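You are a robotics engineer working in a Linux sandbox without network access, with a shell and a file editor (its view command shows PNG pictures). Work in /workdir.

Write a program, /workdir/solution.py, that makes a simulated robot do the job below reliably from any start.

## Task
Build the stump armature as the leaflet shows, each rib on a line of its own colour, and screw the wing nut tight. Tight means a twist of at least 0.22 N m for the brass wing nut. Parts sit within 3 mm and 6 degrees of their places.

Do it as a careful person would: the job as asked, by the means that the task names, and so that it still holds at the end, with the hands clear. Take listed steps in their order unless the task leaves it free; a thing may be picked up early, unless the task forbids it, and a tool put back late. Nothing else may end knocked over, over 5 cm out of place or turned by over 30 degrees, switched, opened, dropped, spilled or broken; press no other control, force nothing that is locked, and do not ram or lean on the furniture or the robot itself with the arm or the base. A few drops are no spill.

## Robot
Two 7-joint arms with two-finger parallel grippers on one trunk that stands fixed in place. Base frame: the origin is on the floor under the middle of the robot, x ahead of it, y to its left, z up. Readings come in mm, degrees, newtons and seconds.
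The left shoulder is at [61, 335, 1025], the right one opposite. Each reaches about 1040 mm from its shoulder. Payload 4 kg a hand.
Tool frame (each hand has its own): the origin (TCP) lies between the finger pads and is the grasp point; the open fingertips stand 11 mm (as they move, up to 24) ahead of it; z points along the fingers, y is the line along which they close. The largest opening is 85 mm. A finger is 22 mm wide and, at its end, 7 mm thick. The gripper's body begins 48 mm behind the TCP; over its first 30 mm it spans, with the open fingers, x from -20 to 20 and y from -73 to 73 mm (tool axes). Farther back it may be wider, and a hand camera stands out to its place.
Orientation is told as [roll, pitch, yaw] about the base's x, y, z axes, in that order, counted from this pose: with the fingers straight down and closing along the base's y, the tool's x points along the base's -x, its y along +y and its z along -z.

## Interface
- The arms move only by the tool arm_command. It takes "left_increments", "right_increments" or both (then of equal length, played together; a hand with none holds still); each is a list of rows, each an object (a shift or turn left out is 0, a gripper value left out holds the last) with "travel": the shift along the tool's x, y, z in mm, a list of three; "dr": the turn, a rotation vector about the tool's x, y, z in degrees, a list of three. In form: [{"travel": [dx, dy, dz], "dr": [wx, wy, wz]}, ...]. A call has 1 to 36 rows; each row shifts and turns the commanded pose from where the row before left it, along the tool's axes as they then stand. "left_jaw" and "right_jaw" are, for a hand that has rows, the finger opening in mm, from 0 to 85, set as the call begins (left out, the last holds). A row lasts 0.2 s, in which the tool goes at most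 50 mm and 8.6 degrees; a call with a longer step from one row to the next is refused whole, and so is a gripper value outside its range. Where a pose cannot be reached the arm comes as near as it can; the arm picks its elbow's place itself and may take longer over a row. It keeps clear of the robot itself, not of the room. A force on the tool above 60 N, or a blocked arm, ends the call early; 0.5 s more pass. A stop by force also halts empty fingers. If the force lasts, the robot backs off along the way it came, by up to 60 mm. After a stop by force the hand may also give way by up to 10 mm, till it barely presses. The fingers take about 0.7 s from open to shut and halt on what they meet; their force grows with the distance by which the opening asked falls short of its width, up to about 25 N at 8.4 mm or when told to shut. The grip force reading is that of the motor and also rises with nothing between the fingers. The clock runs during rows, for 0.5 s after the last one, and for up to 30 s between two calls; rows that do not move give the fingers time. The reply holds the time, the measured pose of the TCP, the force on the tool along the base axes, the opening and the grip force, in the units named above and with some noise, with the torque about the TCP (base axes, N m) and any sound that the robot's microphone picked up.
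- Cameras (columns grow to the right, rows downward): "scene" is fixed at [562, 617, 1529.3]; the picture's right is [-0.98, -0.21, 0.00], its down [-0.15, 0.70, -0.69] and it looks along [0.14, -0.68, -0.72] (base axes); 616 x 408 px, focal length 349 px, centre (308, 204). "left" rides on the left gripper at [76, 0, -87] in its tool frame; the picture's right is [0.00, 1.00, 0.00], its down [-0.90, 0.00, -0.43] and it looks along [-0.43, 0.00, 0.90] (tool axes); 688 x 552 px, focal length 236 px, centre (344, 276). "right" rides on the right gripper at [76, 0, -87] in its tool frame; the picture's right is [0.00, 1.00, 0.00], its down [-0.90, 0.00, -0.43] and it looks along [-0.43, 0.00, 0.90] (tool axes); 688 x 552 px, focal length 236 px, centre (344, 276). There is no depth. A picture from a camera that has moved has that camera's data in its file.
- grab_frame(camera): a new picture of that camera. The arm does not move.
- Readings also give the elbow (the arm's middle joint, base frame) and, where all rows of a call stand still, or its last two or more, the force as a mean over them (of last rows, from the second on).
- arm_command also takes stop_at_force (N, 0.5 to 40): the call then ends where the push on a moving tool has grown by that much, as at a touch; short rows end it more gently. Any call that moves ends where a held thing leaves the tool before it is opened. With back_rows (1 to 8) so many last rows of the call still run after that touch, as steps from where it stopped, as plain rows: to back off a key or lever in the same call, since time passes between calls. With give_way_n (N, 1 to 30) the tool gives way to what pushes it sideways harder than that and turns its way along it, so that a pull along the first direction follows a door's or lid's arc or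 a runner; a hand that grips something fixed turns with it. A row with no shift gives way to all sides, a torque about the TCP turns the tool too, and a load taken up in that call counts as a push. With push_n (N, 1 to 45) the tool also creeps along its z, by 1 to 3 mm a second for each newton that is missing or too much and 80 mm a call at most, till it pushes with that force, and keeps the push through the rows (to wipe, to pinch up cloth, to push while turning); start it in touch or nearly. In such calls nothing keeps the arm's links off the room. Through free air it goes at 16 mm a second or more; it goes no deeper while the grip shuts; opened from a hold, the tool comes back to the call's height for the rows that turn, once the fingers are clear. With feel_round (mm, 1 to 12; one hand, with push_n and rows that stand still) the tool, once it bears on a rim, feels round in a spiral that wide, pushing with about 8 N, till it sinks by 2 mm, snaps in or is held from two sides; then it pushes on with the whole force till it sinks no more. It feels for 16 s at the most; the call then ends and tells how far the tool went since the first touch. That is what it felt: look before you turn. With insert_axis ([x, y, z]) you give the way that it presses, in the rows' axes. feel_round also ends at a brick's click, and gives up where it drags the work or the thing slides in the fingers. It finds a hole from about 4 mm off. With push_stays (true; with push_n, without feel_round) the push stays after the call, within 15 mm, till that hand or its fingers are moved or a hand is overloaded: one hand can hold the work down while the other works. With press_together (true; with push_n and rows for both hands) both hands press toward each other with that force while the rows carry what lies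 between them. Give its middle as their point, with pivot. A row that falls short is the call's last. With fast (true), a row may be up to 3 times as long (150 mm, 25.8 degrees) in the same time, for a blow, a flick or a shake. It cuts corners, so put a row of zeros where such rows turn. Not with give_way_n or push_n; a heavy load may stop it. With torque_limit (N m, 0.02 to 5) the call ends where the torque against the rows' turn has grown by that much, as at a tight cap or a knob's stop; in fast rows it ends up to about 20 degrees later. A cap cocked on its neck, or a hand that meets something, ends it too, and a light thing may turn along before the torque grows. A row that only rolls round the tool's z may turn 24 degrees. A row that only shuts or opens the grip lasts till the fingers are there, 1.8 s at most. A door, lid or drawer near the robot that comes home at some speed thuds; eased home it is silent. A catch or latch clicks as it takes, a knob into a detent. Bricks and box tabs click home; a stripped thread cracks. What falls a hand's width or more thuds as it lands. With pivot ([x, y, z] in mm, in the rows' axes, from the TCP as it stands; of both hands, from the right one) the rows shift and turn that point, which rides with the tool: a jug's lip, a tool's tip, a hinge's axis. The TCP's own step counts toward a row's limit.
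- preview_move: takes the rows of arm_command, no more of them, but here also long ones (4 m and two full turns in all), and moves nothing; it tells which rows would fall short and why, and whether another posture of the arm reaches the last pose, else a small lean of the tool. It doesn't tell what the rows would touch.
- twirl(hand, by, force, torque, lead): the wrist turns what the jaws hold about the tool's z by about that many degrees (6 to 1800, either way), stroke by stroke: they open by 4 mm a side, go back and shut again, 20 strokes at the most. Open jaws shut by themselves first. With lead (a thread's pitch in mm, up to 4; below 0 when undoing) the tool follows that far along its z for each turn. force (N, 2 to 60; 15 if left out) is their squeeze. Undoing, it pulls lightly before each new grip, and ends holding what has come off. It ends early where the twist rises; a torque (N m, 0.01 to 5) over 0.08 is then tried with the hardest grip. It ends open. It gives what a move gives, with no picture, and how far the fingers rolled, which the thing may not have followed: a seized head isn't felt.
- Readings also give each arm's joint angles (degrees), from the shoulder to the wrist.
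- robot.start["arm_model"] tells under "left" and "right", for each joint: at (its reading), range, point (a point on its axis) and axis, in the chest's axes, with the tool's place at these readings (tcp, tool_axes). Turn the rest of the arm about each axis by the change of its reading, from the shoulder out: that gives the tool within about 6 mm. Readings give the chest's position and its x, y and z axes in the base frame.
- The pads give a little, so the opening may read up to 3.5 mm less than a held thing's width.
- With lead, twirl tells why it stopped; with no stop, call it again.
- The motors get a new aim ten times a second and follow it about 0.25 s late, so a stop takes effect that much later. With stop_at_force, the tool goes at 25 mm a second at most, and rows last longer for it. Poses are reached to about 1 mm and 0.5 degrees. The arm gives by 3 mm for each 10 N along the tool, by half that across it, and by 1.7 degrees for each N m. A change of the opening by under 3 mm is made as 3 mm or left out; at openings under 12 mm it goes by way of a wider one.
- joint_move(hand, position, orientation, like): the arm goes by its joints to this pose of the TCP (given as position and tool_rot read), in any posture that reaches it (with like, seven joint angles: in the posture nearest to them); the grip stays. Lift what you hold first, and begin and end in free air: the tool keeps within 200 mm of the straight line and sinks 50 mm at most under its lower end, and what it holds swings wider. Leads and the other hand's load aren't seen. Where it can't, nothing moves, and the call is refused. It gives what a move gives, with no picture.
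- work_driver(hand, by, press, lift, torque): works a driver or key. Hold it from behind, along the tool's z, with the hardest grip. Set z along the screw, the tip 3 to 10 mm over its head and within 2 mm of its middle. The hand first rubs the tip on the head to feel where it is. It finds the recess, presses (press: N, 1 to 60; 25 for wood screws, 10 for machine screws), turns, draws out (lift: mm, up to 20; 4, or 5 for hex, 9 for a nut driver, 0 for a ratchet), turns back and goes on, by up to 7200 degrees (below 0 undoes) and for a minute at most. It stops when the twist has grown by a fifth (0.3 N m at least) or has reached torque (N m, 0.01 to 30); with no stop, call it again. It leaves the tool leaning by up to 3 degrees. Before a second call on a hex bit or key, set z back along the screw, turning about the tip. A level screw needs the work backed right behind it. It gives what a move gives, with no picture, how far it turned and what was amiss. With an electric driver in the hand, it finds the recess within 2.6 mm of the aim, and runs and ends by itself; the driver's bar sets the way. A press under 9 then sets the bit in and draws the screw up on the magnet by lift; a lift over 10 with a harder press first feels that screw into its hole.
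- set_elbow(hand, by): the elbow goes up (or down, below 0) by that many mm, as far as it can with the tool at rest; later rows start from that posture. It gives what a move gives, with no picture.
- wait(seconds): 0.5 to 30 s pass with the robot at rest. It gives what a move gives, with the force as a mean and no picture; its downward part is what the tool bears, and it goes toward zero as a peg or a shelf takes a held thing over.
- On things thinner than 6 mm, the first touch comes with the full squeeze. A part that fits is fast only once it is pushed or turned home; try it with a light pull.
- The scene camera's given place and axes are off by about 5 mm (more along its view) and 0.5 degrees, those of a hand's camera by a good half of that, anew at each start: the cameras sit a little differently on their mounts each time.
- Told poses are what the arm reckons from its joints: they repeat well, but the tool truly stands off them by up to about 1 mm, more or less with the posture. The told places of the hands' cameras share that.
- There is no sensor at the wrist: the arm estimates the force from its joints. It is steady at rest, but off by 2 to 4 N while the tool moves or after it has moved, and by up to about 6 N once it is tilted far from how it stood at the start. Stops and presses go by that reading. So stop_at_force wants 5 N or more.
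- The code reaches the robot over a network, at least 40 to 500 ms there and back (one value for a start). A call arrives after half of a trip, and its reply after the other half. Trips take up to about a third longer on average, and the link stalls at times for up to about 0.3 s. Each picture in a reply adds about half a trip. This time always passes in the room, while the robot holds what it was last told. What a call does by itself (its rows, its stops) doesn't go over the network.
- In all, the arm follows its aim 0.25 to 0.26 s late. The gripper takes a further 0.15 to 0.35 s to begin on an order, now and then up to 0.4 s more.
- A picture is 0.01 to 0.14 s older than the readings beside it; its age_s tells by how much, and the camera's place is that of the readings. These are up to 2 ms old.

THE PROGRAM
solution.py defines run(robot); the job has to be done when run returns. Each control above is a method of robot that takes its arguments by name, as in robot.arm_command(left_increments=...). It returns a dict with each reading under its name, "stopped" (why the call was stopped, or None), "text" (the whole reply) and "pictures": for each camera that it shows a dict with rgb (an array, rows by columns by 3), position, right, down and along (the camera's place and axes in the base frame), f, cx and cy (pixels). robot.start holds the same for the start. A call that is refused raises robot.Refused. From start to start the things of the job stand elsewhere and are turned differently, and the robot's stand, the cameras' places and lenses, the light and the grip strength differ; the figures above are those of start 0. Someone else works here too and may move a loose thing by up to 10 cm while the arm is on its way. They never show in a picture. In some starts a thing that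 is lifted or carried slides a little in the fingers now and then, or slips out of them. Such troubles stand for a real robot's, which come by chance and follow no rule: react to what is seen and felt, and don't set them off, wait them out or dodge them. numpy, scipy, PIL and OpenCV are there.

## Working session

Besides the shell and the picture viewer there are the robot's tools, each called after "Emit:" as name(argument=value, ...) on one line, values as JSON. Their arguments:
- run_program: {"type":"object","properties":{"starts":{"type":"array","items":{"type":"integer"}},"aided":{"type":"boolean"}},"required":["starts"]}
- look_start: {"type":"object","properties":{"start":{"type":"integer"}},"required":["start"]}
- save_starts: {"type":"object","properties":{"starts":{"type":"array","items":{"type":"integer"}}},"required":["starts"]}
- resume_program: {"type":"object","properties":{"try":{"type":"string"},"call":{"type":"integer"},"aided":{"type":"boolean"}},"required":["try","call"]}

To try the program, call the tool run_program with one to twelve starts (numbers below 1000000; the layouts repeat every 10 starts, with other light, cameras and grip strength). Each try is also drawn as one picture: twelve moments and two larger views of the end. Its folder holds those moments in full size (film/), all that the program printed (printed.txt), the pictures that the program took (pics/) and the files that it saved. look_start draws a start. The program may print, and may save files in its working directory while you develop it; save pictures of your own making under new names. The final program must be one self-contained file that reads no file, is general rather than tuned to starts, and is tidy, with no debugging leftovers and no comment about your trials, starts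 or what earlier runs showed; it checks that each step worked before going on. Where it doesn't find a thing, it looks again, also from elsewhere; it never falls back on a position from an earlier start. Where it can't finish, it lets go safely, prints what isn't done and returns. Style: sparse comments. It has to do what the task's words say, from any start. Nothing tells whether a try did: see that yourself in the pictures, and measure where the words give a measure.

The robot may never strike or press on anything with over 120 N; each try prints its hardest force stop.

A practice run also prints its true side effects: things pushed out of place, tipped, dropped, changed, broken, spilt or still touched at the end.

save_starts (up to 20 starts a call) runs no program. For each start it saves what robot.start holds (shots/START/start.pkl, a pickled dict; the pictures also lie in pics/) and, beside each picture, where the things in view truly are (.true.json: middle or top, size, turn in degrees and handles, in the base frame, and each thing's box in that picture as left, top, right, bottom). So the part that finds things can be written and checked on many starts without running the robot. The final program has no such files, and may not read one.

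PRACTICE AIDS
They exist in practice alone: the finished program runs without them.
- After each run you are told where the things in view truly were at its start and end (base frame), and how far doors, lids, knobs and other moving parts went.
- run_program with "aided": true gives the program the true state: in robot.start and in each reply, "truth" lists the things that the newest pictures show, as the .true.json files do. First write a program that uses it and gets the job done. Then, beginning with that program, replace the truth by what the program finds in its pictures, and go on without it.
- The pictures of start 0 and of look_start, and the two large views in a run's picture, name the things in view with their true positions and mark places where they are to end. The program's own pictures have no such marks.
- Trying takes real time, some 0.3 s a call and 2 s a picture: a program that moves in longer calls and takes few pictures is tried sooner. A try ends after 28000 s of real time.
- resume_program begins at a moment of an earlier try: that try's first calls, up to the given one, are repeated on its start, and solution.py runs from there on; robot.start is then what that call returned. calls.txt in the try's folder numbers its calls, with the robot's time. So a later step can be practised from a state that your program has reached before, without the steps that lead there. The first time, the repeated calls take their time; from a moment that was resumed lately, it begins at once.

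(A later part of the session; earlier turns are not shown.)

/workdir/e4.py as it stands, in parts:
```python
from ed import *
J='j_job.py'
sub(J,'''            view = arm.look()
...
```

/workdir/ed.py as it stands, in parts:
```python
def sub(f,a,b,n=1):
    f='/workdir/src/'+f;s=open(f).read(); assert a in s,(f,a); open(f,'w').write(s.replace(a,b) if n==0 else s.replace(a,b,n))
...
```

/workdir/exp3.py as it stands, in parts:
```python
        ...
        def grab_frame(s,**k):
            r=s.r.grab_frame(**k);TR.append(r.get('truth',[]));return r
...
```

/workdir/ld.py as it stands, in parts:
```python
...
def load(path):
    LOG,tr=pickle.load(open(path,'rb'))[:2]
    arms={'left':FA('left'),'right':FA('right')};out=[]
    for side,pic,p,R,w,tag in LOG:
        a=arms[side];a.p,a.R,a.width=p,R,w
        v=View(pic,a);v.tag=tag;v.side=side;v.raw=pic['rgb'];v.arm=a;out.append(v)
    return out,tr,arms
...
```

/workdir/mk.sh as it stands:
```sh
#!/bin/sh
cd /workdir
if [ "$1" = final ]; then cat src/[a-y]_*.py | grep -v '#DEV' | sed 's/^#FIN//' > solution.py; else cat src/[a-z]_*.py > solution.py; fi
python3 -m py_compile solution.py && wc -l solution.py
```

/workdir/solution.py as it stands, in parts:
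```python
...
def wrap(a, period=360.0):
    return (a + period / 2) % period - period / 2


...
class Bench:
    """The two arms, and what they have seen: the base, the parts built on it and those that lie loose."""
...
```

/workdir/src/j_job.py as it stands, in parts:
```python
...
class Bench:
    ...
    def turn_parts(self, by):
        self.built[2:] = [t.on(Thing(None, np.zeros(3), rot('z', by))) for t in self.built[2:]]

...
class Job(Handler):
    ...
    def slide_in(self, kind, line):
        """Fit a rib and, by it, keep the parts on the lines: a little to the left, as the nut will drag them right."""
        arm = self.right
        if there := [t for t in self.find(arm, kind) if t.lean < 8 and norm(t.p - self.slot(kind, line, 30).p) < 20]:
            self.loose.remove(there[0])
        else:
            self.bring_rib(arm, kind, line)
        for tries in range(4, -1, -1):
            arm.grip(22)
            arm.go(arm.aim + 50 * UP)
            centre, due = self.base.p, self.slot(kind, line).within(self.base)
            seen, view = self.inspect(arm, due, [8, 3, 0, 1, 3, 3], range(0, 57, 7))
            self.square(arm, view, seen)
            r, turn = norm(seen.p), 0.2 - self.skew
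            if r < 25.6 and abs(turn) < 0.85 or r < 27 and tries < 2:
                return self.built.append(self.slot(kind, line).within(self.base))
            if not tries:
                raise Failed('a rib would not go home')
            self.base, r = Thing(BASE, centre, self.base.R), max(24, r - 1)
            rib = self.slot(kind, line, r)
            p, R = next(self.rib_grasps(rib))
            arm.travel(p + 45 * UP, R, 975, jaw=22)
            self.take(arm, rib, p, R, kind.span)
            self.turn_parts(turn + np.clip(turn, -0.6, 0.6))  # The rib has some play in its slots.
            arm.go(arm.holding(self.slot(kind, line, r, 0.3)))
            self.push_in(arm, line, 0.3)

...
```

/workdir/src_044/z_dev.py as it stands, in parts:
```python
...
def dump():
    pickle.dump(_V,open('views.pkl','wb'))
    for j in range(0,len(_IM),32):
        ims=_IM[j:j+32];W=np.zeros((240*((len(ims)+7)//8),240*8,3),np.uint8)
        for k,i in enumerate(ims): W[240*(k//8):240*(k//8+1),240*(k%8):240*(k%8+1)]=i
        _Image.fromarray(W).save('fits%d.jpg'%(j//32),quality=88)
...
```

Emit:
run_program(starts=[110,111,112,113,114,115,116,117,118,119])

```text
start 110: the program ran to its end; ended at 951 s after 421 calls; force stops 0; side effects: none; picture: runs/047_start110/film.png
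truly, at the start (base frame, mm): armature base middle [673.0, -114.0, 834.0], turned -81.0 degrees; large slotted disc middle [610.0, 103.0, 752.0], turned -88.0 degrees; spacer tube middle [706.0, 210.0, 750.0], turned -76.0 degrees; small slotted disc middle [607.0, 262.0, 752.0], turned -55.0 degrees; spacer tube middle [719.0, 265.0, 750.0], turned -106.0 degrees; small slotted disc middle [780.0, 89.0, 752.0], turned -32.0 degrees; spacer tube middle [667.0, 358.0, 750.0], turned -82.0 degrees; red root rib middle [754.0, -302.0, 811.0], turned -1.0 degrees; blue branch rib middle [749.0, -440.0, 811.0], turned -1.0 degrees; red root rib middle [753.0, -348.0, 811.0], turned -1.0 degrees; blue branch rib middle [749.0, -486.0, 811.0], turned -1.0 degrees; red root rib middle [753.0, -394.0, 811.0], turned -1.0 degrees; blue branch rib middle [748.0, -532.0, 811.0], turned -1.0 degrees; branch stub middle [601.0, -273.0, 762.0], turned -105.0 degrees; branch stub middle [608.0, -363.0, 762.0], turned -89.0 degrees; branch stub middle [608.0, -412.0, 762.0], turned -96.0 degrees
truly, at the end (base frame, mm): armature base middle [673.0, -114.0, 834.0], turned -81.0 degrees; large slotted disc middle [673.0, -113.0, 796.0], turned -141.0 degrees; small slotted disc middle [673.0, -114.0, 884.0], turned -142.0 degrees; small slotted disc middle [673.0, -113.0, 840.0], turned -81.0 degrees; red root rib middle [614.0, -91.0, 829.0], turned 159.0 degrees; blue branch rib middle [664.0, -54.0, 829.0], turned 100.0 degrees; red root rib middle [722.0, -74.0, 829.0], turned 39.0 degrees; blue branch rib middle [626.0, -151.0, 829.0], turned -140.0 degrees; red root rib middle [683.0, -176.0, 829.0], turned -81.0 degrees; blue branch rib middle [729.0, -135.0, 829.0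], turned -20.0 degrees; branch stub middle [658.0, -17.0, 843.0], turned -2.0 degrees; branch stub middle [598.0, -175.0, 843.0], turned -178.0 degrees; branch stub middle [764.0, -147.0, 843.0], turned 27.0 degrees; crown ring middle [673.0, -113.0, 903.0], turned 8.0 degrees; brass wing nut middle [673.0, -114.0, 929.0], turned -49.0 degrees; rib rack middle [750.0, -417.0, 751.0], turned -91.0 degrees

start 111: the program ran to its end; ended at 1025 s after 461 calls; force stops 0; side effects: none; picture: runs/047_start111/film.png
truly, at the start (base frame, mm): armature base middle [655.0, -108.0, 834.0], turned -84.0 degrees; large slotted disc middle [626.0, 96.0, 752.0], turned -92.0 degrees; spacer tube middle [674.0, 215.0, 750.0], turned -106.0 degrees; small slotted disc middle [578.0, 253.0, 752.0], turned -71.0 degrees; spacer tube middle [731.0, 220.0, 750.0], turned -98.0 degrees; small slotted disc middle [770.0, 108.0, 752.0], turned -69.0 degrees; spacer tube middle [618.0, 358.0, 750.0], turned -96.0 degrees; red root rib middle [769.0, -291.0, 811.0], turned -4.0 degrees; blue branch rib middle [756.0, -429.0, 811.0], turned -4.0 degrees; red root rib middle [765.0, -337.0, 811.0], turned -4.0 degrees; blue branch rib middle [752.0, -474.0, 811.0], turned -4.0 degrees; red root rib middle [762.0, -383.0, 811.0], turned -4.0 degrees; blue branch rib middle [749.0, -520.0, 811.0], turned -4.0 degrees; branch stub middle [582.0, -258.0, 762.0], turned -97.0 degrees; branch stub middle [632.0, -302.0, 762.0], turned -120.0 degrees; branch stub middle [662.0, -403.0, 762.0], turned -64.0 degrees
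truly, at the end (base frame, mm): armature base middle [655.0, -108.0, 834.0], turned -84.0 degrees; large slotted disc middle [655.0, -108.0, 796.0], turned -143.0 degrees; small slotted disc middle [655.0, -108.0, 884.0], turned 156.0 degrees; small slotted disc middle [655.0, -108.0, 840.0], turned -144.0 degrees; red root rib middle [597.0, -83.0, 829.0], turned 157.0 degrees; blue branch rib middle [648.0, -48.0, 829.0], turned 96.0 degrees; red root rib middle [705.0, -70.0, 829.0], turned 37.0 degrees; blue branch rib middle [606.0, -144.0, 829.0], turned -143.0 degrees; red root rib middle [661.0, -171.0, 829.0], turned -84.0 degrees; blue branch rib middle [710.0, -131.0, 829.0], turned -22.0 degrees; branch stub middle [644.0, -12.0, 843.0], turned 0.0 degrees; branch stub middle [577.0, -166.0, 843.0], turned 127.0 degrees; branch stub middle [744.0, -145.0, 843.0], turned -29.0 degrees; crown ring middle [654.0, -108.0, 903.0], turned -130.0 degrees; brass wing nut middle [655.0, -108.0, 929.0], turned -47.0 degrees; vent pin middle [651.0, 545.0, 779.0], turned -90.0 degrees

start 112: the program ran to its end; ended at 1080 s after 450 calls; force stops 0; side effects: none; picture: runs/047_start112/film.png
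truly, at the start (base frame, mm): armature base middle [683.0, -105.0, 834.0], turned -93.0 degrees; large slotted disc middle [606.0, 95.0, 752.0], turned -86.0 degrees; spacer tube middle [836.0, 81.0, 750.0], turned -96.0 degrees; small slotted disc middle [637.0, 278.0, 752.0], turned -60.0 degrees; spacer tube middle [728.0, 255.0, 750.0], turned -90.0 degrees; small slotted disc middle [731.0, 96.0, 752.0], turned -90.0 degrees; spacer tube middle [746.0, 346.0, 750.0], turned -79.0 degrees; red root rib middle [741.0, -272.0, 811.0], turned -1.0 degrees; blue branch rib middle [735.0, -410.0, 811.0], turned -1.0 degrees; red root rib middle [740.0, -318.0, 811.0], turned -1.0 degrees; blue branch rib middle [734.0, -456.0, 811.0], turned -1.0 degrees; red root rib middle [739.0, -364.0, 811.0], turned -1.0 degrees; blue branch rib middle [732.0, -502.0, 811.0], turned -1.0 degrees; branch stub middle [634.0, -250.0, 762.0], turned -84.0 degrees; branch stub middle [560.0, -315.0, 762.0], turned -69.0 degrees; branch stub middle [563.0, -430.0, 762.0], turned -107.0 degrees
truly, at the end (base frame, mm): armature base middle [683.0, -105.0, 834.0], turned -93.0 degrees; large slotted disc middle [683.0, -105.0, 796.0], turned -153.0 degrees; small slotted disc middle [683.0, -105.0, 884.0], turned -154.0 degrees; small slotted disc middle [683.0, -105.0, 840.0], turned -153.0 degrees; red root rib middle [630.0, -71.0, 829.0], turned 147.0 degrees; blue branch rib middle [686.0, -45.0, 829.0], turned 88.0 degrees; red root rib middle [739.0, -77.0, 829.0], turned 27.0 degrees; blue branch rib middle [629.0, -133.0, 829.0], turned -152.0 degrees; red root rib middle [680.0, -168.0, 829.0], turned -92.0 degrees; blue branch rib middle [734.0, -139.0, 829.0],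 turned -33.0 degrees; branch stub middle [688.0, -8.0, 843.0], turned 1.0 degrees; branch stub middle [597.0, -150.0, 843.0], turned 162.0 degrees; branch stub middle [765.0, -159.0, 843.0], turned 3.0 degrees; crown ring middle [683.0, -105.0, 903.0], turned -112.0 degrees; brass wing nut middle [683.0, -105.0, 929.0], turned -61.0 degrees; rib rack middle [735.0, -386.0, 751.0], turned -91.0 degrees
Trying again: the large disc slipped out.

start 113: the program ran to its end; ended at 991 s after 415 calls; force stops 0; side effects: none; picture: runs/047_start113/film.png
truly, at the start (base frame, mm): armature base middle [636.0, -103.0, 834.0], turned -98.0 degrees; large slotted disc middle [641.0, 105.0, 752.0], turned -90.0 degrees; spacer tube middle [728.0, 204.0, 750.0], turned -85.0 degrees; small slotted disc middle [625.0, 279.0, 752.0], turned -59.0 degrees; spacer tube middle [724.0, 247.0, 750.0], turned -88.0 degrees; small slotted disc middle [786.0, 104.0, 752.0], turned -52.0 degrees; spacer tube middle [770.0, 346.0, 750.0], turned -70.0 degrees; red root rib middle [744.0, -325.0, 811.0], turned 1.0 degrees; blue branch rib middle [744.0, -463.0, 811.0], turned 1.0 degrees; red root rib middle [745.0, -371.0, 811.0], turned 1.0 degrees; blue branch rib middle [744.0, -509.0, 811.0], turned 1.0 degrees; red root rib middle [746.0, -417.0, 811.0], turned 1.0 degrees; blue branch rib middle [745.0, -555.0, 811.0], turned 1.0 degrees; branch stub middle [632.0, -268.0, 762.0], turned -101.0 degrees; branch stub middle [582.0, -334.0, 762.0], turned -71.0 degrees; branch stub middle [647.0, -394.0, 762.0], turned -124.0 degrees
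truly, at the end (base frame, mm): armature base middle [636.0, -103.0, 834.0], turned -98.0 degrees; large slotted disc middle [636.0, -103.0, 796.0], turned -99.0 degrees; small slotted disc middle [636.0, -103.0, 884.0], turned -100.0 degrees; small slotted disc middle [636.0, -103.0, 840.0], turned -39.0 degrees; red root rib middle [586.0, -64.0, 829.0], turned 142.0 degrees; blue branch rib middle [644.0, -44.0, 829.0], turned 83.0 degrees; red root rib middle [694.0, -80.0, 829.0], turned 22.0 degrees; blue branch rib middle [580.0, -125.0, 829.0], turned -158.0 degrees; red root rib middle [626.0, -165.0, 829.0], turned -98.0 degrees; blue branch rib middle [683.0, -140.0, 829.0], turned -38.0 degrees; branch stub middle [649.0, -7.0, 843.0], turned 6.0 degrees; branch stub middle [546.0, -139.0, 843.0], turned 170.0 degrees; branch stub middle [712.0, -163.0, 843.0], turned -107.0 degrees; crown ring middle [636.0, -103.0, 903.0], turned -153.0 degrees; brass wing nut middle [636.0, -103.0, 929.0], turned -50.0 degrees; rib rack middle [743.0, -440.0, 751.0], turned -89.0 degrees

start 114: the program ran to its end; ended at 1136 s after 447 calls; force stops 0; side effects: none; picture: runs/047_start114/film.png
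truly, at the start (base frame, mm): armature base middle [693.0, -113.0, 834.0], turned -86.0 degrees; large slotted disc middle [575.0, 90.0, 752.0], turned -76.0 degrees; spacer tube middle [745.0, 188.0, 750.0], turned -119.0 degrees; small slotted disc middle [634.0, 242.0, 752.0], turned -47.0 degrees; spacer tube middle [777.0, 265.0, 750.0], turned -82.0 degrees; small slotted disc middle [767.0, 86.0, 752.0], turned -73.0 degrees; spacer tube middle [657.0, 341.0, 750.0], turned -92.0 degrees; red root rib middle [769.0, -278.0, 811.0], turned -7.0 degrees; blue branch rib middle [750.0, -415.0, 811.0], turned -7.0 degrees; red root rib middle [764.0, -324.0, 811.0], turned -7.0 degrees; blue branch rib middle [744.0, -460.0, 811.0], turned -7.0 degrees; red root rib middle [758.0, -369.0, 811.0], turned -7.0 degrees; blue branch rib middle [739.0, -506.0, 811.0], turned -7.0 degrees; branch stub middle [572.0, -281.0, 762.0], turned -123.0 degrees; branch stub middle [520.0, -260.0, 762.0], turned -101.0 degrees; branch stub middle [654.0, -394.0, 762.0], turned -109.0 degrees
truly, at the end (base frame, mm): armature base middle [693.0, -113.0, 834.0], turned -86.0 degrees; large slotted disc middle [693.0, -113.0, 796.0], turned -86.0 degrees; small slotted disc middle [693.0, -113.0, 884.0], turned -87.0 degrees; small slotted disc middle [693.0, -113.0, 840.0], turned -146.0 degrees; red root rib middle [636.0, -85.0, 829.0], turned 154.0 degrees; blue branch rib middle [688.0, -52.0, 829.0], turned 95.0 degrees; red root rib middle [745.0, -77.0, 829.0], turned 34.0 degrees; blue branch rib middle [642.0, -147.0, 829.0], turned -145.0 degrees; red root rib middle [697.0, -176.0, 829.0], turned -85.0 degrees; blue branch rib middle [747.0, -139.0, 829.0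], turned -25.0 degrees; branch stub middle [685.0, -16.0, 843.0], turned -8.0 degrees; branch stub middle [612.0, -168.0, 843.0], turned 164.0 degrees; branch stub middle [780.0, -154.0, 843.0], turned 7.0 degrees; crown ring middle [692.0, -113.0, 903.0], turned -120.0 degrees; brass wing nut middle [693.0, -113.0, 929.0], turned -51.0 degrees; vent pin middle [651.0, 545.0, 779.0], turned -90.0 degrees

start 115: the program ran to its end; ended at 956 s after 423 calls; force stops 0; side effects: none; picture: runs/047_start115/film.png
truly, at the start (base frame, mm): armature base middle [647.0, -116.0, 834.0], turned -90.0 degrees; large slotted disc middle [577.0, 93.0, 752.0], turned -77.0 degrees; spacer tube middle [842.0, 120.0, 750.0], turned -103.0 degrees; small slotted disc middle [625.0, 244.0, 752.0], turned -65.0 degrees; spacer tube middle [732.0, 201.0, 750.0], turned -104.0 degrees; small slotted disc middle [750.0, 72.0, 752.0], turned -59.0 degrees; spacer tube middle [736.0, 317.0, 750.0], turned -84.0 degrees; red root rib middle [734.0, -302.0, 811.0], turned -1.0 degrees; blue branch rib middle [728.0, -440.0, 811.0], turned -1.0 degrees; red root rib middle [733.0, -348.0, 811.0], turned -1.0 degrees; blue branch rib middle [727.0, -486.0, 811.0], turned -1.0 degrees; red root rib middle [732.0, -394.0, 811.0], turned -1.0 degrees; blue branch rib middle [726.0, -532.0, 811.0], turned -1.0 degrees; branch stub middle [556.0, -296.0, 762.0], turned -76.0 degrees; branch stub middle [635.0, -316.0, 762.0], turned -79.0 degrees; branch stub middle [535.0, -385.0, 762.0], turned -125.0 degrees
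truly, at the end (base frame, mm): armature base middle [647.0, -116.0, 834.0], turned -90.0 degrees; large slotted disc middle [647.0, -116.0, 796.0], turned -151.0 degrees; small slotted disc middle [647.0, -116.0, 884.0], turned -153.0 degrees; small slotted disc middle [647.0, -116.0, 840.0], turned -92.0 degrees; red root rib middle [593.0, -83.0, 829.0], turned 150.0 degrees; blue branch rib middle [648.0, -56.0, 829.0], turned 90.0 degrees; red root rib middle [702.0, -85.0, 829.0], turned 30.0 degrees; blue branch rib middle [594.0, -145.0, 829.0], turned -150.0 degrees; red root rib middle [645.0, -179.0, 829.0], turned -90.0 degrees; blue branch rib middle [698.0, -147.0, 829.0], turned -30.0 degrees; branch stub middle [562.0, -163.0, 843.0], turned 172.0 degrees; branch stub middle [648.0, -19.0, 843.0], turned 49.0 degrees; branch stub middle [729.0, -166.0, 843.0], turned -73.0 degrees; crown ring middle [647.0, -116.0, 903.0], turned -105.0 degrees; brass wing nut middle [647.0, -116.0, 929.0], turned -58.0 degrees; vent pin middle [651.0, 545.0, 779.0], turned -90.0 degrees

start 116: the program ran to its end; ended at 924 s after 417 calls; force stops 0; side effects: none; picture: runs/047_start116/film.png
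truly, at the start (base frame, mm): armature base middle [636.0, -107.0, 834.0], turned -81.0 degrees; large slotted disc middle [628.0, 97.0, 752.0], turned -94.0 degrees; spacer tube middle [708.0, 201.0, 750.0], turned -122.0 degrees; small slotted disc middle [580.0, 244.0, 752.0], turned -70.0 degrees; spacer tube middle [758.0, 195.0, 750.0], turned -77.0 degrees; small slotted disc middle [768.0, 100.0, 752.0], turned -48.0 degrees; spacer tube middle [707.0, 355.0, 750.0], turned -123.0 degrees; red root rib middle [780.0, -313.0, 811.0], turned -11.0 degrees; blue branch rib middle [751.0, -448.0, 811.0], turned -11.0 degrees; red root rib middle [771.0, -358.0, 811.0], turned -11.0 degrees; blue branch rib middle [743.0, -493.0, 811.0], turned -11.0 degrees; red root rib middle [763.0, -403.0, 811.0], turned -11.0 degrees; blue branch rib middle [734.0, -538.0, 811.0], turned -11.0 degrees; branch stub middle [566.0, -259.0, 762.0], turned -82.0 degrees; branch stub middle [542.0, -319.0, 762.0], turned -79.0 degrees; branch stub middle [606.0, -322.0, 762.0], turned -53.0 degrees
truly, at the end (base frame, mm): armature base middle [636.0, -107.0, 834.0], turned -81.0 degrees; large slotted disc middle [636.0, -107.0, 796.0], turned -142.0 degrees; small slotted disc middle [636.0, -107.0, 884.0], turned -143.0 degrees; small slotted disc middle [636.0, -107.0, 840.0], turned -83.0 degrees; red root rib middle [578.0, -84.0, 829.0], turned 158.0 degrees; blue branch rib middle [628.0, -48.0, 829.0], turned 99.0 degrees; red root rib middle [686.0, -68.0, 829.0], turned 39.0 degrees; blue branch rib middle [589.0, -144.0, 829.0], turned -141.0 degrees; red root rib middle [645.0, -170.0, 829.0], turned -81.0 degrees; blue branch rib middle [691.0, -130.0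, 829.0], turned -23.0 degrees; branch stub middle [622.0, -11.0, 843.0], turned 39.0 degrees; branch stub middle [725.0, -145.0, 843.0], turned -27.0 degrees; branch stub middle [560.0, -167.0, 843.0], turned -153.0 degrees; crown ring middle [636.0, -107.0, 903.0], turned -162.0 degrees; brass wing nut middle [636.0, -107.0, 929.0], turned -50.0 degrees; vent pin middle [651.0, 545.0, 779.0], turned -90.0 degrees

start 117: the program ran to its end; ended at 1002 s after 448 calls; force stops 0; side effects: none; picture: runs/047_start117/film.png
truly, at the start (base frame, mm): armature base middle [661.0, -98.0, 834.0], turned -90.0 degrees; large slotted disc middle [618.0, 97.0, 752.0], turned -92.0 degrees; spacer tube middle [717.0, 202.0, 750.0], turned -108.0 degrees; small slotted disc middle [628.0, 275.0, 752.0], turned -71.0 degrees; spacer tube middle [723.0, 263.0, 750.0], turned -87.0 degrees; small slotted disc middle [804.0, 101.0, 752.0], turned -63.0 degrees; spacer tube middle [745.0, 336.0, 750.0], turned -103.0 degrees; red root rib middle [748.0, -303.0, 811.0], turned -4.0 degrees; blue branch rib middle [735.0, -440.0, 811.0], turned -4.0 degrees; red root rib middle [744.0, -349.0, 811.0], turned -4.0 degrees; blue branch rib middle [732.0, -486.0, 811.0], turned -4.0 degrees; red root rib middle [741.0, -395.0, 811.0], turned -4.0 degrees; blue branch rib middle [728.0, -532.0, 811.0], turned -4.0 degrees; branch stub middle [520.0, -269.0, 762.0], turned -118.0 degrees; branch stub middle [692.0, -238.0, 762.0], turned -92.0 degrees; branch stub middle [565.0, -383.0, 762.0], turned -91.0 degrees
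truly, at the end (base frame, mm): armature base middle [661.0, -98.0, 834.0], turned -90.0 degrees; large slotted disc middle [660.0, -97.0, 796.0], turned -150.0 degrees; small slotted disc middle [661.0, -97.0, 884.0], turned -151.0 degrees; small slotted disc middle [661.0, -97.0, 840.0], turned -90.0 degrees; red root rib middle [606.0, -66.0, 829.0], turned 150.0 degrees; blue branch rib middle [660.0, -38.0, 829.0], turned 91.0 degrees; red root rib middle [716.0, -65.0, 829.0], turned 30.0 degrees; blue branch rib middle [608.0, -128.0, 829.0], turned -149.0 degrees; red root rib middle [661.0, -161.0, 829.0], turned -90.0 degrees; blue branch rib middle [713.0, -127.0, 829.0], turned -29.0 degrees; branch stub middle [577.0, -147.0, 843.0], turned 134.0 degrees; branch stub middle [660.0, -1.0, 843.0], turned -71.0 degrees; branch stub middle [745.0, -145.0, 843.0], turned -31.0 degrees; crown ring middle [661.0, -97.0, 903.0], turned -112.0 degrees; brass wing nut middle [661.0, -98.0, 929.0], turned -41.0 degrees; wooden bridge middle [571.0, 565.0, 750.0], turned -90.0 degrees
Trying again: the spacer is not where it was.

start 118: the program ran to its end; ended at 1101 s after 504 calls; force stops 0; side effects: none; picture: runs/047_start118/film.png
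truly, at the start (base frame, mm): armature base middle [692.0, -126.0, 834.0], turned -89.0 degrees; large slotted disc middle [581.0, 66.0, 752.0], turned -103.0 degrees; spacer tube middle [675.0, 250.0, 750.0], turned -96.0 degrees; small slotted disc middle [582.0, 232.0, 752.0], turned -68.0 degrees; spacer tube middle [738.0, 185.0, 750.0], turned -67.0 degrees; small slotted disc middle [759.0, 91.0, 752.0], turned -33.0 degrees; spacer tube middle [676.0, 354.0, 750.0], turned -124.0 degrees; red root rib middle [734.0, -304.0, 811.0], turned 3.0 degrees; blue branch rib middle [738.0, -442.0, 811.0], turned 3.0 degrees; red root rib middle [737.0, -350.0, 811.0], turned 3.0 degrees; blue branch rib middle [740.0, -488.0, 811.0], turned 3.0 degrees; red root rib middle [739.0, -396.0, 811.0], turned 3.0 degrees; blue branch rib middle [743.0, -534.0, 811.0], turned 3.0 degrees; branch stub middle [622.0, -285.0, 762.0], turned -67.0 degrees; branch stub middle [632.0, -352.0, 762.0], turned -70.0 degrees; branch stub middle [546.0, -289.0, 762.0], turned -78.0 degrees
truly, at the end (base frame, mm): armature base middle [691.0, -125.0, 834.0], turned -89.0 degrees; large slotted disc middle [691.0, -125.0, 796.0], turned -150.0 degrees; small slotted disc middle [691.0, -126.0, 884.0], turned -151.0 degrees; small slotted disc middle [691.0, -125.0, 840.0], turned -90.0 degrees; red root rib middle [636.0, -94.0, 829.0], turned 150.0 degrees; blue branch rib middle [692.0, -65.0, 829.0], turned 90.0 degrees; red root rib middle [746.0, -94.0, 829.0], turned 31.0 degrees; blue branch rib middle [639.0, -155.0, 829.0], turned -149.0 degrees; red root rib middle [691.0, -188.0, 829.0], turned -90.0 degrees; blue branch rib middle [743.0, -156.0, 829.0], turned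 -31.0 degrees; branch stub middle [692.0, -28.0, 843.0], turned 31.0 degrees; branch stub middle [775.0, -175.0, 843.0], turned 30.0 degrees; branch stub middle [607.0, -174.0, 843.0], turned -173.0 degrees; crown ring middle [691.0, -126.0, 903.0], turned -151.0 degrees; brass wing nut middle [691.0, -125.0, 929.0], turned -40.0 degrees; vent pin middle [651.0, 545.0, 779.0], turned -90.0 degrees
Trying again: a rib did not go into its slots.

start 119: the program ran to its end; ended at 1174 s after 548 calls; force stops 0; side effects: none; picture: runs/047_start119/film.png
truly, at the start (base frame, mm): armature base middle [646.0, -99.0, 834.0], turned -85.0 degrees; large slotted disc middle [623.0, 102.0, 752.0], turned -93.0 degrees; spacer tube middle [731.0, 199.0, 750.0], turned -71.0 degrees; small slotted disc middle [601.0, 272.0, 752.0], turned -108.0 degrees; spacer tube middle [745.0, 247.0, 750.0], turned -76.0 degrees; small slotted disc middle [771.0, 106.0, 752.0], turned -65.0 degrees; spacer tube middle [750.0, 294.0, 750.0], turned -93.0 degrees; red root rib middle [760.0, -298.0, 811.0], turned 1.0 degrees; blue branch rib middle [759.0, -436.0, 811.0], turned 1.0 degrees; red root rib middle [761.0, -344.0, 811.0], turned 1.0 degrees; blue branch rib middle [759.0, -482.0, 811.0], turned 1.0 degrees; red root rib middle [761.0, -390.0, 811.0], turned 1.0 degrees; blue branch rib middle [760.0, -528.0, 811.0], turned 1.0 degrees; branch stub middle [540.0, -263.0, 762.0], turned -86.0 degrees; branch stub middle [639.0, -318.0, 762.0], turned -90.0 degrees; branch stub middle [631.0, -427.0, 762.0], turned -89.0 degrees
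truly, at the end (base frame, mm): armature base middle [646.0, -99.0, 834.0], turned -85.0 degrees; large slotted disc middle [646.0, -99.0, 796.0], turned -144.0 degrees; small slotted disc middle [646.0, -99.0, 884.0], turned 155.0 degrees; small slotted disc middle [646.0, -99.0, 840.0], turned -84.0 degrees; red root rib middle [588.0, -74.0, 829.0], turned 157.0 degrees; blue branch rib middle [640.0, -39.0, 829.0], turned 97.0 degrees; red root rib middle [698.0, -61.0, 829.0], turned 37.0 degrees; blue branch rib middle [597.0, -135.0, 829.0], turned -143.0 degrees; red root rib middle [653.0, -163.0, 829.0], turned -82.0 degrees; blue branch rib middle [701.0, -124.0, 829.0], turned -25.0 degrees; branch stub middle [635.0, -3.0, 843.0], turned 63.0 degrees; branch stub middle [568.0, -157.0, 843.0], turned 150.0 degrees; branch stub middle [734.0, -140.0, 843.0], turned -39.0 degrees; crown ring middle [646.0, -99.0, 903.0], turned -142.0 degrees; brass wing nut middle [646.0, -99.0, 929.0], turned -62.0 degrees; vent pin middle [651.0, 545.0, 779.0], turned -90.0 degrees
```

```bash
cd /workdir; python - <<'EOF'
import json,glob,os
for r in ('047_start119','047_start111'):
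    T={l.split()[0]:l.split()[1] for l in open(f'runs/{r}/calls.txt')}
    print(r)
    o=[]
    for f in sorted(glob.glob(f'runs/{r}/pics/*right.json')):
        n=os.path.basename(f)
        if int(n[:3])>100:
            j=json.load(open(f)); o.append(n[:3]+str([round(v) for v in j['position']]).replace(' ',''))
    print(' '.join(o))
EOF
```

```text
047_start119
166[625,-106,1096] 169[809,-296,1018] 176[503,-29,1022] 188[624,-107,1096] 191[810,-344,1016] 197[775,-9,1020] 206[624,-105,1096] 210[810,-388,1017] 215[662,-252,1021] 229[625,-108,1095] 245[624,-107,1095] 248[620,-340,1098] 251[812,-432,1017] 257[631,58,1022] 269[620,-106,1096] 281[620,-105,1097] 293[621,-107,1096] 306[621,-106,1096] 310[812,-476,1017] 315[521,-192,1022] 327[624,-107,1096] 343[624,-108,1096] 346[813,-521,1016] 351[789,-162,1022] 362[624,-106,1096] 364[501,-155,1043] 375[624,-107,1096] 377[500,-155,1043] 389[625,-106,1096] 391[500,-156,1043] 402[624,-105,1097] 404[500,-155,1043] 435[623,-107,1096] 438[627,-367,912] 443[606,-191,1060] 445[606,-33,1057] 471[700,-46,1039] 487[714,-65,1035] 492[719,-80,1035] 511[720,-82,1030] 518[684,-164,1029] 523[670,-171,1029] 528[655,-174,1029] 533[639,-175,1029] 535[637,-175,1029] 540[625,-108,1094] 546[530,-247,950] 552[624,110,982] 560[622,-105,1095] 563[666,-330,949] 569[454,-240,951] 579[623,-108,1096] 583[621,-409,950] 588[834,-183,986] 598[625,-106,1096]
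047_start111
158[632,-117,1095] 162[821,-292,1016] 169[513,-41,1022] 181[633,-115,1096] 184[817,-331,1016] 190[783,-12,1022] 201[632,-114,1096] 204[818,-384,1016] 210[674,-261,1021] 224[634,-116,1096] 240[634,-116,1096] 243[810,-430,1016] 250[636,50,1021] 266[632,-115,1096] 277[632,-115,1096] 281[808,-475,1017] 286[531,-200,1022] 300[633,-117,1095] 303[804,-522,1017] 309[800,-168,1021] 319[633,-114,1096] 321[508,-161,1042] 350[632,-116,1096] 353[627,-354,910] 359[617,-199,1060] 361[615,-41,1058] 396[704,-48,1035] 418[691,-40,1029] 424[732,-104,1028] 429[731,-120,1028] 436[710,-162,1028] 441[698,-172,1028] 446[684,-179,1028] 451[669,-183,1028] 453[668,-184,1028] 458[633,-115,1095] 462[610,-272,947] 468[647,128,958] 475[632,-113,1096] 478[660,-315,948] 484[462,-246,951] 494[633,-117,1096] 498[642,-364,944] 504[826,-182,998] 510[633,-114,1096]
```

```bash
cd /workdir && cat src/z_dev.py | head -90; python -c "
import json,glob
f=glob.glob('shots/*/pics/*right.true.json')[0];print(str(json.load(open(f)))[:700])"
```

```text
import pickle,time as _time
from PIL import Image as _Image
_LOG=open('log.txt','w');_V=[];_IM=[];_T=[0]
def log(*a):
    print('%.0f'%_T[0],*[np.round(x,1).tolist() if isinstance(x,np.ndarray) else round(float(x),2) if isinstance(x,(float,np.floating)) else x for x in a],file=_LOG,flush=True)
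def trace(s,what,p,R,opt=None):
    e=unspin(s.R@R.T);_T[0]=s.reply['t']
    log('  ',s.side[0],what,np.round(p,1),'err',s.p-p,e,'F',s.force,'T',s.reply[s.side+'_torque'][2],'w',s.width,s.joints.round().astype(int).tolist(),opt or '',(s.stopped or '')[:75], s.reply.get('sound','') or '')
def keep(v,arm):
    v.n=len(_V);_V.append((arm.side,v.p,v.R,v.width,arm.mount.copy(),arm.wood,_T[0]))
def show(v,items,text,centre=None,size=None):
    sh,p,R=items[0];c=p+R@sh.middle if centre is None else centre
    half=min(250,max(25,.5*v.f*(size or 1.27*norm(sh.points.max(0)-sh.points.min(0)))/max(60,(c-v.C)@v.M[:,2])))
    sc=240/(2*half);x0,y0=np.round(v.project(c)-half)
    M=np.array([[sc,0,-x0*sc+(sc-1)/2],[0,sc,-y0*sc+(sc-1)/2]])
    im=cv2.warpAffine((np.clip(np.clip(v.rgb,0,9)**.7/1.35,0,1)*255).astype(np.uint8),M,(240,240),flags=cv2.INTER_CUBIC)
    for sh,p,R in items:
        P,_=sh.edges(v,p,R)
        for q in np.round(v.project(p+P@R.T)@M[:,:2].T+M[:,2]).astype(int):
            if 0<=q[0]<240 and 0<=q[1]<240: im[q[1],q[0]]=(0,255,0)
    cv2.putText(im,'%d %s'%(v.n,text),(2,12),0,.42,(255,0,0),1);_IM.append(im)
def dump():
    pickle.dump(_V,open('views.pkl','wb'))
    for j in range(0,len(_IM),32):
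        ims=_IM[j:j+32];W=np.zeros((240*((len(ims)+7)//8),240*8,3),np.uint8)
        for k,i in enumerate(ims): W[240*(k//8):240*(k//8+1),240*(k%8):240*(k%8+1)]=i
        _Image.fromarray(W).save('fits%d.jpg'%(j//32),quality=88)
def truth(robot,name,rep=None):
    return [t for t in (rep or robot.start).get('truth',[]) if name in t['name']]
_ST={};RESUME=None
def _pk(t): return (t.kind.name,t.p,t.R)
def _up(t): return Thing(next(k for k in [*globals().values()] if isinstance(k,Kind) and k.name==t[0]),t[1],t[2])
def skip(job,n):
    if RESUME and n<RESUME['n']: return True
    _ST[n]=dict(n=n,t=_T[0],arms={a.side:(a.mount,a.wood,a.aim,a.aim_R) for a in (job.left,job.right)},base=job.base and _pk(job.base),slots=[_pk(t) for t in job.slots],loose=[_pk(t) for t in job.loose],built=[_pk(t) for t in job.built],busy=job.busy.side)
    pickle.dump(_ST,open('states.pkl','wb'));log('STEP',n)
def resume(job):
    if not RESUME: return False
    for a in (job.left,job.right): a.mount,a.wood=RESUME['arms'][a.side][:2]
    job.base,job.slots,job.loose,job.built,job.busy=_up(RESUME['base']),[_up(t) for t in RESUME.get('slots',[])],[_up(t) for t in RESUME['loose']],[_up(t) for t in RESUME['built']],getattr(job,RESUME['busy'])
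    return True
{'time_s': 0.0, 'things': [{'name': 'armature base', 'centre': [636.0, -103.0, 834.0], 'size': [216.0, 216.0, 189.0], 'yaw': -98.0, 'tilt': 0, 'foot_top_z': [740.0, 929.0], 'box': [364, 247, 489, 355]}, {'name': 'large slotted disc', 'centre': [641.0, 105.0, 752.0], 'size': [111.0, 112.0, 24.0], 'yaw': -90.0, 'tilt': 0, 'foot_top_z': [740.0, 764.0], 'box': [502, 276, 569, 330]}, {'name': 'spacer tube', 'centre': [728.0, 204.0, 750.0], 'size': [24.0, 23.0, 20.0], 'yaw': -85.0, 'tilt': 0, 'foot_top_z': [740.0, 760.0], 'box': [561, 335, 583, 351]}, {'name': 'small slotted disc', 'centre': [625.0, 279.0, 752.0], 'size': [91.0, 92.0, 24.0], 'yaw': -59.0, 'tilt': 0, 'foot_top_z': [740.0, 764.0], '
```

```bash
cd /workdir && ./mk.sh && cat >> solution.py <<'EOF'

_skip0=skip
def skip(job,n): return n>14 or _skip0(job,n)
_sq=Bench.square
_SQ=[]
def _square(self,arm,view,rib):
    _SQ.append(dict(n=len(_V),view=view.n,base=_pk(self.base),built=[_pk(t) for t in self.built],rib=_pk(rib)))
    _sq(self,arm,view,rib)
    tr=self.robot.grab_frame(camera='right').get('truth',[])
    _SQ[-1]['truth']=tr
    pickle.dump(_SQ,open('sq.pkl','wb'))
    log('TRUE',[(t['name'][:7],round(wrap(t['yaw']-35,60),1)) for t in tr if t['centre'][2]>790 and t['centre'][1]>-220],'est',[round(wrap(t.yaw+self.base.yaw-35,60),1) for t in self.built+[rib] if t.kind.period])
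Bench.square=_square
EOF
```

```text
1842 solution.py
```

Emit:
run_program(starts=[119], aided=true)

```text
start 119: the program ran to its end; ended at 583 s after 297 calls; force stops 0; side effects: none; picture: runs/048_start119/film.png
truly, at the start (base frame, mm): armature base middle [646.0, -99.0, 834.0], turned -85.0 degrees; large slotted disc middle [623.0, 102.0, 752.0], turned -93.0 degrees; spacer tube middle [731.0, 199.0, 750.0], turned -71.0 degrees; small slotted disc middle [601.0, 272.0, 752.0], turned -108.0 degrees; spacer tube middle [745.0, 247.0, 750.0], turned -76.0 degrees; small slotted disc middle [771.0, 106.0, 752.0], turned -65.0 degrees; spacer tube middle [750.0, 294.0, 750.0], turned -93.0 degrees; red root rib middle [760.0, -298.0, 811.0], turned 1.0 degrees; blue branch rib middle [759.0, -436.0, 811.0], turned 1.0 degrees; red root rib middle [761.0, -344.0, 811.0], turned 1.0 degrees; blue branch rib middle [759.0, -482.0, 811.0], turned 1.0 degrees; red root rib middle [761.0, -390.0, 811.0], turned 1.0 degrees; blue branch rib middle [760.0, -528.0, 811.0], turned 1.0 degrees; branch stub middle [540.0, -263.0, 762.0], turned -86.0 degrees; branch stub middle [639.0, -318.0, 762.0], turned -90.0 degrees; branch stub middle [631.0, -427.0, 762.0], turned -89.0 degrees
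truly, at the end (base frame, mm): armature base middle [646.0, -99.0, 834.0], turned -85.0 degrees; large slotted disc middle [646.0, -99.0, 796.0], turned -144.0 degrees; small slotted disc middle [646.0, -99.0, 884.0], turned 155.0 degrees; small slotted disc middle [646.0, -99.0, 840.0], turned -85.0 degrees; red root rib middle [589.0, -73.0, 829.0], turned 155.0 degrees; blue branch rib middle [640.0, -39.0, 829.0], turned 96.0 degrees; red root rib middle [698.0, -62.0, 829.0], turned 36.0 degrees; blue branch rib middle [597.0, -134.0, 829.0], turned -144.0 degrees; red root rib middle [653.0, -162.0, 829.0], turned -84.0 degrees; blue branch rib middle [701.0, -124.0, 829.0], turned -25.0 degrees; branch stub middle [540.0, -263.0, 762.0], turned -86.0 degrees; branch stub middle [639.0, -318.0, 762.0], turned -90.0 degrees; branch stub middle [631.0, -427.0, 762.0], turned -89.0 degrees; crown ring middle [854.0, 255.0, 754.0], turned -103.0 degrees; brass wing nut middle [565.0, -411.0, 751.0], turned -56.0 degrees; vent pin middle [651.0, 545.0, 779.0], turned -90.0 degrees
```

```bash
cd /workdir; grep -E 'square|TRUE|STEP (9|1[0-4])|placed (red|blue|large|small)|deck' runs/048_start119/log.txt | sed "s/np.float64//g; s/[()']//g" | cut -c1-260
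```

```text
118 placed large disc [0.0, 0.2, 0.0] [0.0, 0.0, -0.0] 0.88 tint 0.99
191 placed small disc [-0.1, 0.4, 0.0] [0.0, 0.0, 0.3] 0.88 tint 0.98
258 placed small disc [-0.3, 0.8, 0.0] [0.0, 0.0, -0.2] 0.89 tint 0.99
258 STEP 9
300 deck 0.78 in [25.0, 0.0, -0.8]
314 placed red rib [-1.9, -0.8, 0.0] [0.1, 0.7, 0.7] 0.85 tint 1.0
314 square 0.02 -0.09 34.73
314 TRUE [armatur, 0.0, large s, -1.0, small s, -1.0, spacer , -17.0, small s, -1.0, spacer , 15.0, red roo, 0.0] est [-0.4, -0.1, -0.6, 0.5]
314 STEP 10
341 deck 0.42 in [24.5, -0.3, -0.5]
347 placed red rib [0.3, 0.9, 0.0] [-0.1, -0.1, 0.6] 0.88 tint 0.97
347 square -0.38 1.05 34.68
347 TRUE [armatur, 0.0, large s, 0.0, small s, 1.0, spacer , -16.0, small s, 1.0, spacer , 17.0, red roo, 0.0, red roo, 0.0] est [0.7, 1.0, 0.5, 0.7, 0.2]
347 STEP 11
373 deck 0.82 in [26.4, -0.8, -0.4]
387 placed red rib [0.3, -0.2, 0.0] [-0.3, -0.4, -0.2] 0.71 tint 1.0
387 square -0.01 1.09 34.68
387 TRUE [armatur, 0.0, large s, 1.0, small s, 1.0, spacer , -18.0, small s, 0.0, spacer , 17.0, red roo, 0.0, red roo, 0.0, red roo, 1.0] est [0.7, 1.1, 0.5, 0.8, 0.8, 0.5]
402 deck 0.3 in [24.1, 0.6, -0.1]
416 placed red rib [0.0, -0.1, 0.0] [-0.1, -0.2, -0.6] 0.74 tint 1.0
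416 square -1.06 0.97 34.78
416 TRUE [armatur, 0.0, large s, 1.0, small s, 0.0, spacer , -18.0, small s, 1.0, spacer , 17.0, red roo, 0.0, red roo, 0.0, red roo, -1.0] est [0.7, 1.1, 0.5, 0.8, 0.8, -1.2]
416 STEP 12
448 deck 0.98 in [24.3, 0.8, -0.0]
456 placed blue rib [-1.3, -0.3, 0.0] [-0.2, 0.3, 0.2] 0.75 tint 1.0
456 square -0.18 1.08 34.59
456 TRUE [armatur, 0.0, large s, 1.0, small s, 1.0, spacer , -17.0, small s, 1.0, spacer , 17.0, red roo, 0.0, blue br, 1.0, red roo, 0.0, red roo, 0.0] est [0.6, 1.0, 0.4, 0.7, 0.7, 0.7, 0.7]
467 deck 0.3 in [24.2, 0.1, -0.2]
474 placed blue rib [-1.2, -0.4, 0.0] [0.1, 0.2, 0.1] 0.77 tint 0.99
474 square -0.5 0.23 34.57
474 TRUE [armatur, 0.0, large s, 0.0, small s, 0.0, spacer , -19.0, small s, 0.0, spacer , 16.0, red roo, 0.0, blue br, -1.0, red roo, 0.0, red roo, 0.0] est [-0.3, 0.1, -0.4, -0.2, -0.2, -0.2, -0.7]
474 STEP 13
501 deck 1.21 in [26.4, 0.6, -0.8]
517 placed blue rib [-0.3, -0.4, 0.0] [-0.2, 0.2, 0.3] 0.92 tint 1.0
517 square -0.02 0.24 34.55
517 TRUE [armatur, 0.0, large s, 0.0, small s, 0.0, spacer , -18.0, small s, 0.0, spacer , 16.0, red roo, 0.0, blue br, 0.0, red roo, 0.0, blue br, 0.0, red roo, 0.0] est [-0.3, 0.1, -0.4, -0.2, -0.2, -0.2, -0.2, 0.0]
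517 STEP 14
546 deck 0.98 in [25.1, -0.6, 0.0]
552 placed blue rib [-0.9, 1.5, 0.0] [0.4, 0.3, 0.7] 0.85 tint 0.97
555 square -1.17 1.5 34.94
555 TRUE [armatur, 0.0, large s, 2.0, small s, 2.0, spacer , -16.0, small s, 2.0, spacer , 18.0, red roo, 1.0, blue br, 1.0, red roo, 0.0, blue br, 1.0, red roo, 0.0, blue br, 0.0] est [1.4, 1.7, 1.2, 1.4, 1.4, 1.4, 1.4, 1.4, 0.9]
566 deck 0.3 in [23.7, -1.2, -0.5]
573 placed blue rib [-1.0, 0.7, 0.0] [0.4, 0.1, 0.6] 0.88 tint 0.98
576 square -1.27 0.91 34.94
576 TRUE [armatur, 0.0, large s, 1.0, small s, 0.0, spacer , -18.0, small s, 0.0, spacer , 16.0, red roo, 0.0, blue br, 1.0, red roo, 1.0, blue br, 1.0, red roo, 1.0, blue br, 0.0] est [0.8, 1.2, 0.6, 0.8, 0.8, 0.8, 0.8, 0.8, 0.1]
```

```bash
cd /workdir && cp -r src src_047 && python - <<'EOF'
from ed import sub
sub('j_job.py','''        arm = self.right
        if there := [''','''        arm, beyond = self.right, 0.0
        if there := [''')
sub('j_job.py','''            self.turn_parts(turn + np.clip(turn, -0.6, 0.6))  # The rib has some play in its slots.
''','''            beyond += 0.7 * np.clip(turn, -1, 1)  # The rib has some play in its slots.
            self.turn_parts(turn + beyond)
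''')
EOF
./mk.sh final; diff final_b.py solution.py; cp solution.py final_c.py; grep -n -A32 'def slide_in' solution.py; awk 'length>120' solution.py
```

```text
1754 solution.py
1557c1557
<         arm = self.right
---
>         arm, beyond = self.right, 0.0
1578c1578,1579
<             self.turn_parts(turn + np.clip(turn, -0.6, 0.6))  # The rib has some play in its slots.
---
>             beyond += 0.7 * np.clip(turn, -1, 1)  # The rib has some play in its slots.
>             self.turn_parts(turn + beyond)
1555:    def slide_in(self, kind, line):
1556-        """Fit a rib and, by it, keep the parts on the lines: a little to the left, as the nut will drag them right."""
1557-        arm, beyond = self.right, 0.0
1558-        if there := [t for t in self.find(arm, kind) if t.lean < 8 and norm(t.p - self.slot(kind, line, 30).p) < 20]:
1559-            self.loose.remove(there[0])
1560-        else:
1561-            self.bring_rib(arm, kind, line)
1562-        for tries in range(4, -1, -1):
1563-            arm.grip(22)
1564-            arm.go(arm.aim + 50 * UP)
1565-            centre, due = self.base.p, self.slot(kind, line).within(self.base)
1566-            seen, view = self.inspect(arm, due, [8, 3, 0, 1, 3, 3], range(0, 57, 7))
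1567-            self.square(arm, view, seen)
1568-            r, turn = norm(seen.p), 0.2 - self.skew
1569-            if r < 25.6 and abs(turn) < 0.85 or r < 27 and tries < 2:
1570-                return self.built.append(self.slot(kind, line).within(self.base))
1571-            if not tries:
1572-                raise Failed('a rib would not go home')
1573-            self.base, r = Thing(BASE, centre, self.base.R), max(24, r - 1)
1574-            rib = self.slot(kind, line, r)
1575-            p, R = next(self.rib_grasps(rib))
1576-            arm.travel(p + 45 * UP, R, 975, jaw=22)
1577-            self.take(arm, rib, p, R, kind.span)
1578-            beyond += 0.7 * np.clip(turn, -1, 1)  # The rib has some play in its slots.
1579-            self.turn_parts(turn + beyond)
1580-            arm.go(arm.holding(self.slot(kind, line, r, 0.3)))
1581-            self.push_in(arm, line, 0.3)
1582-
1583-    def nut_grasps(self, nut):
1584-        for az in (-90, 90):
1585-            yield nut.p + 25 * nut.R[:, 2], nut.R @ tool(az, 0)
1586-
1587-    def start_nut(self):
```

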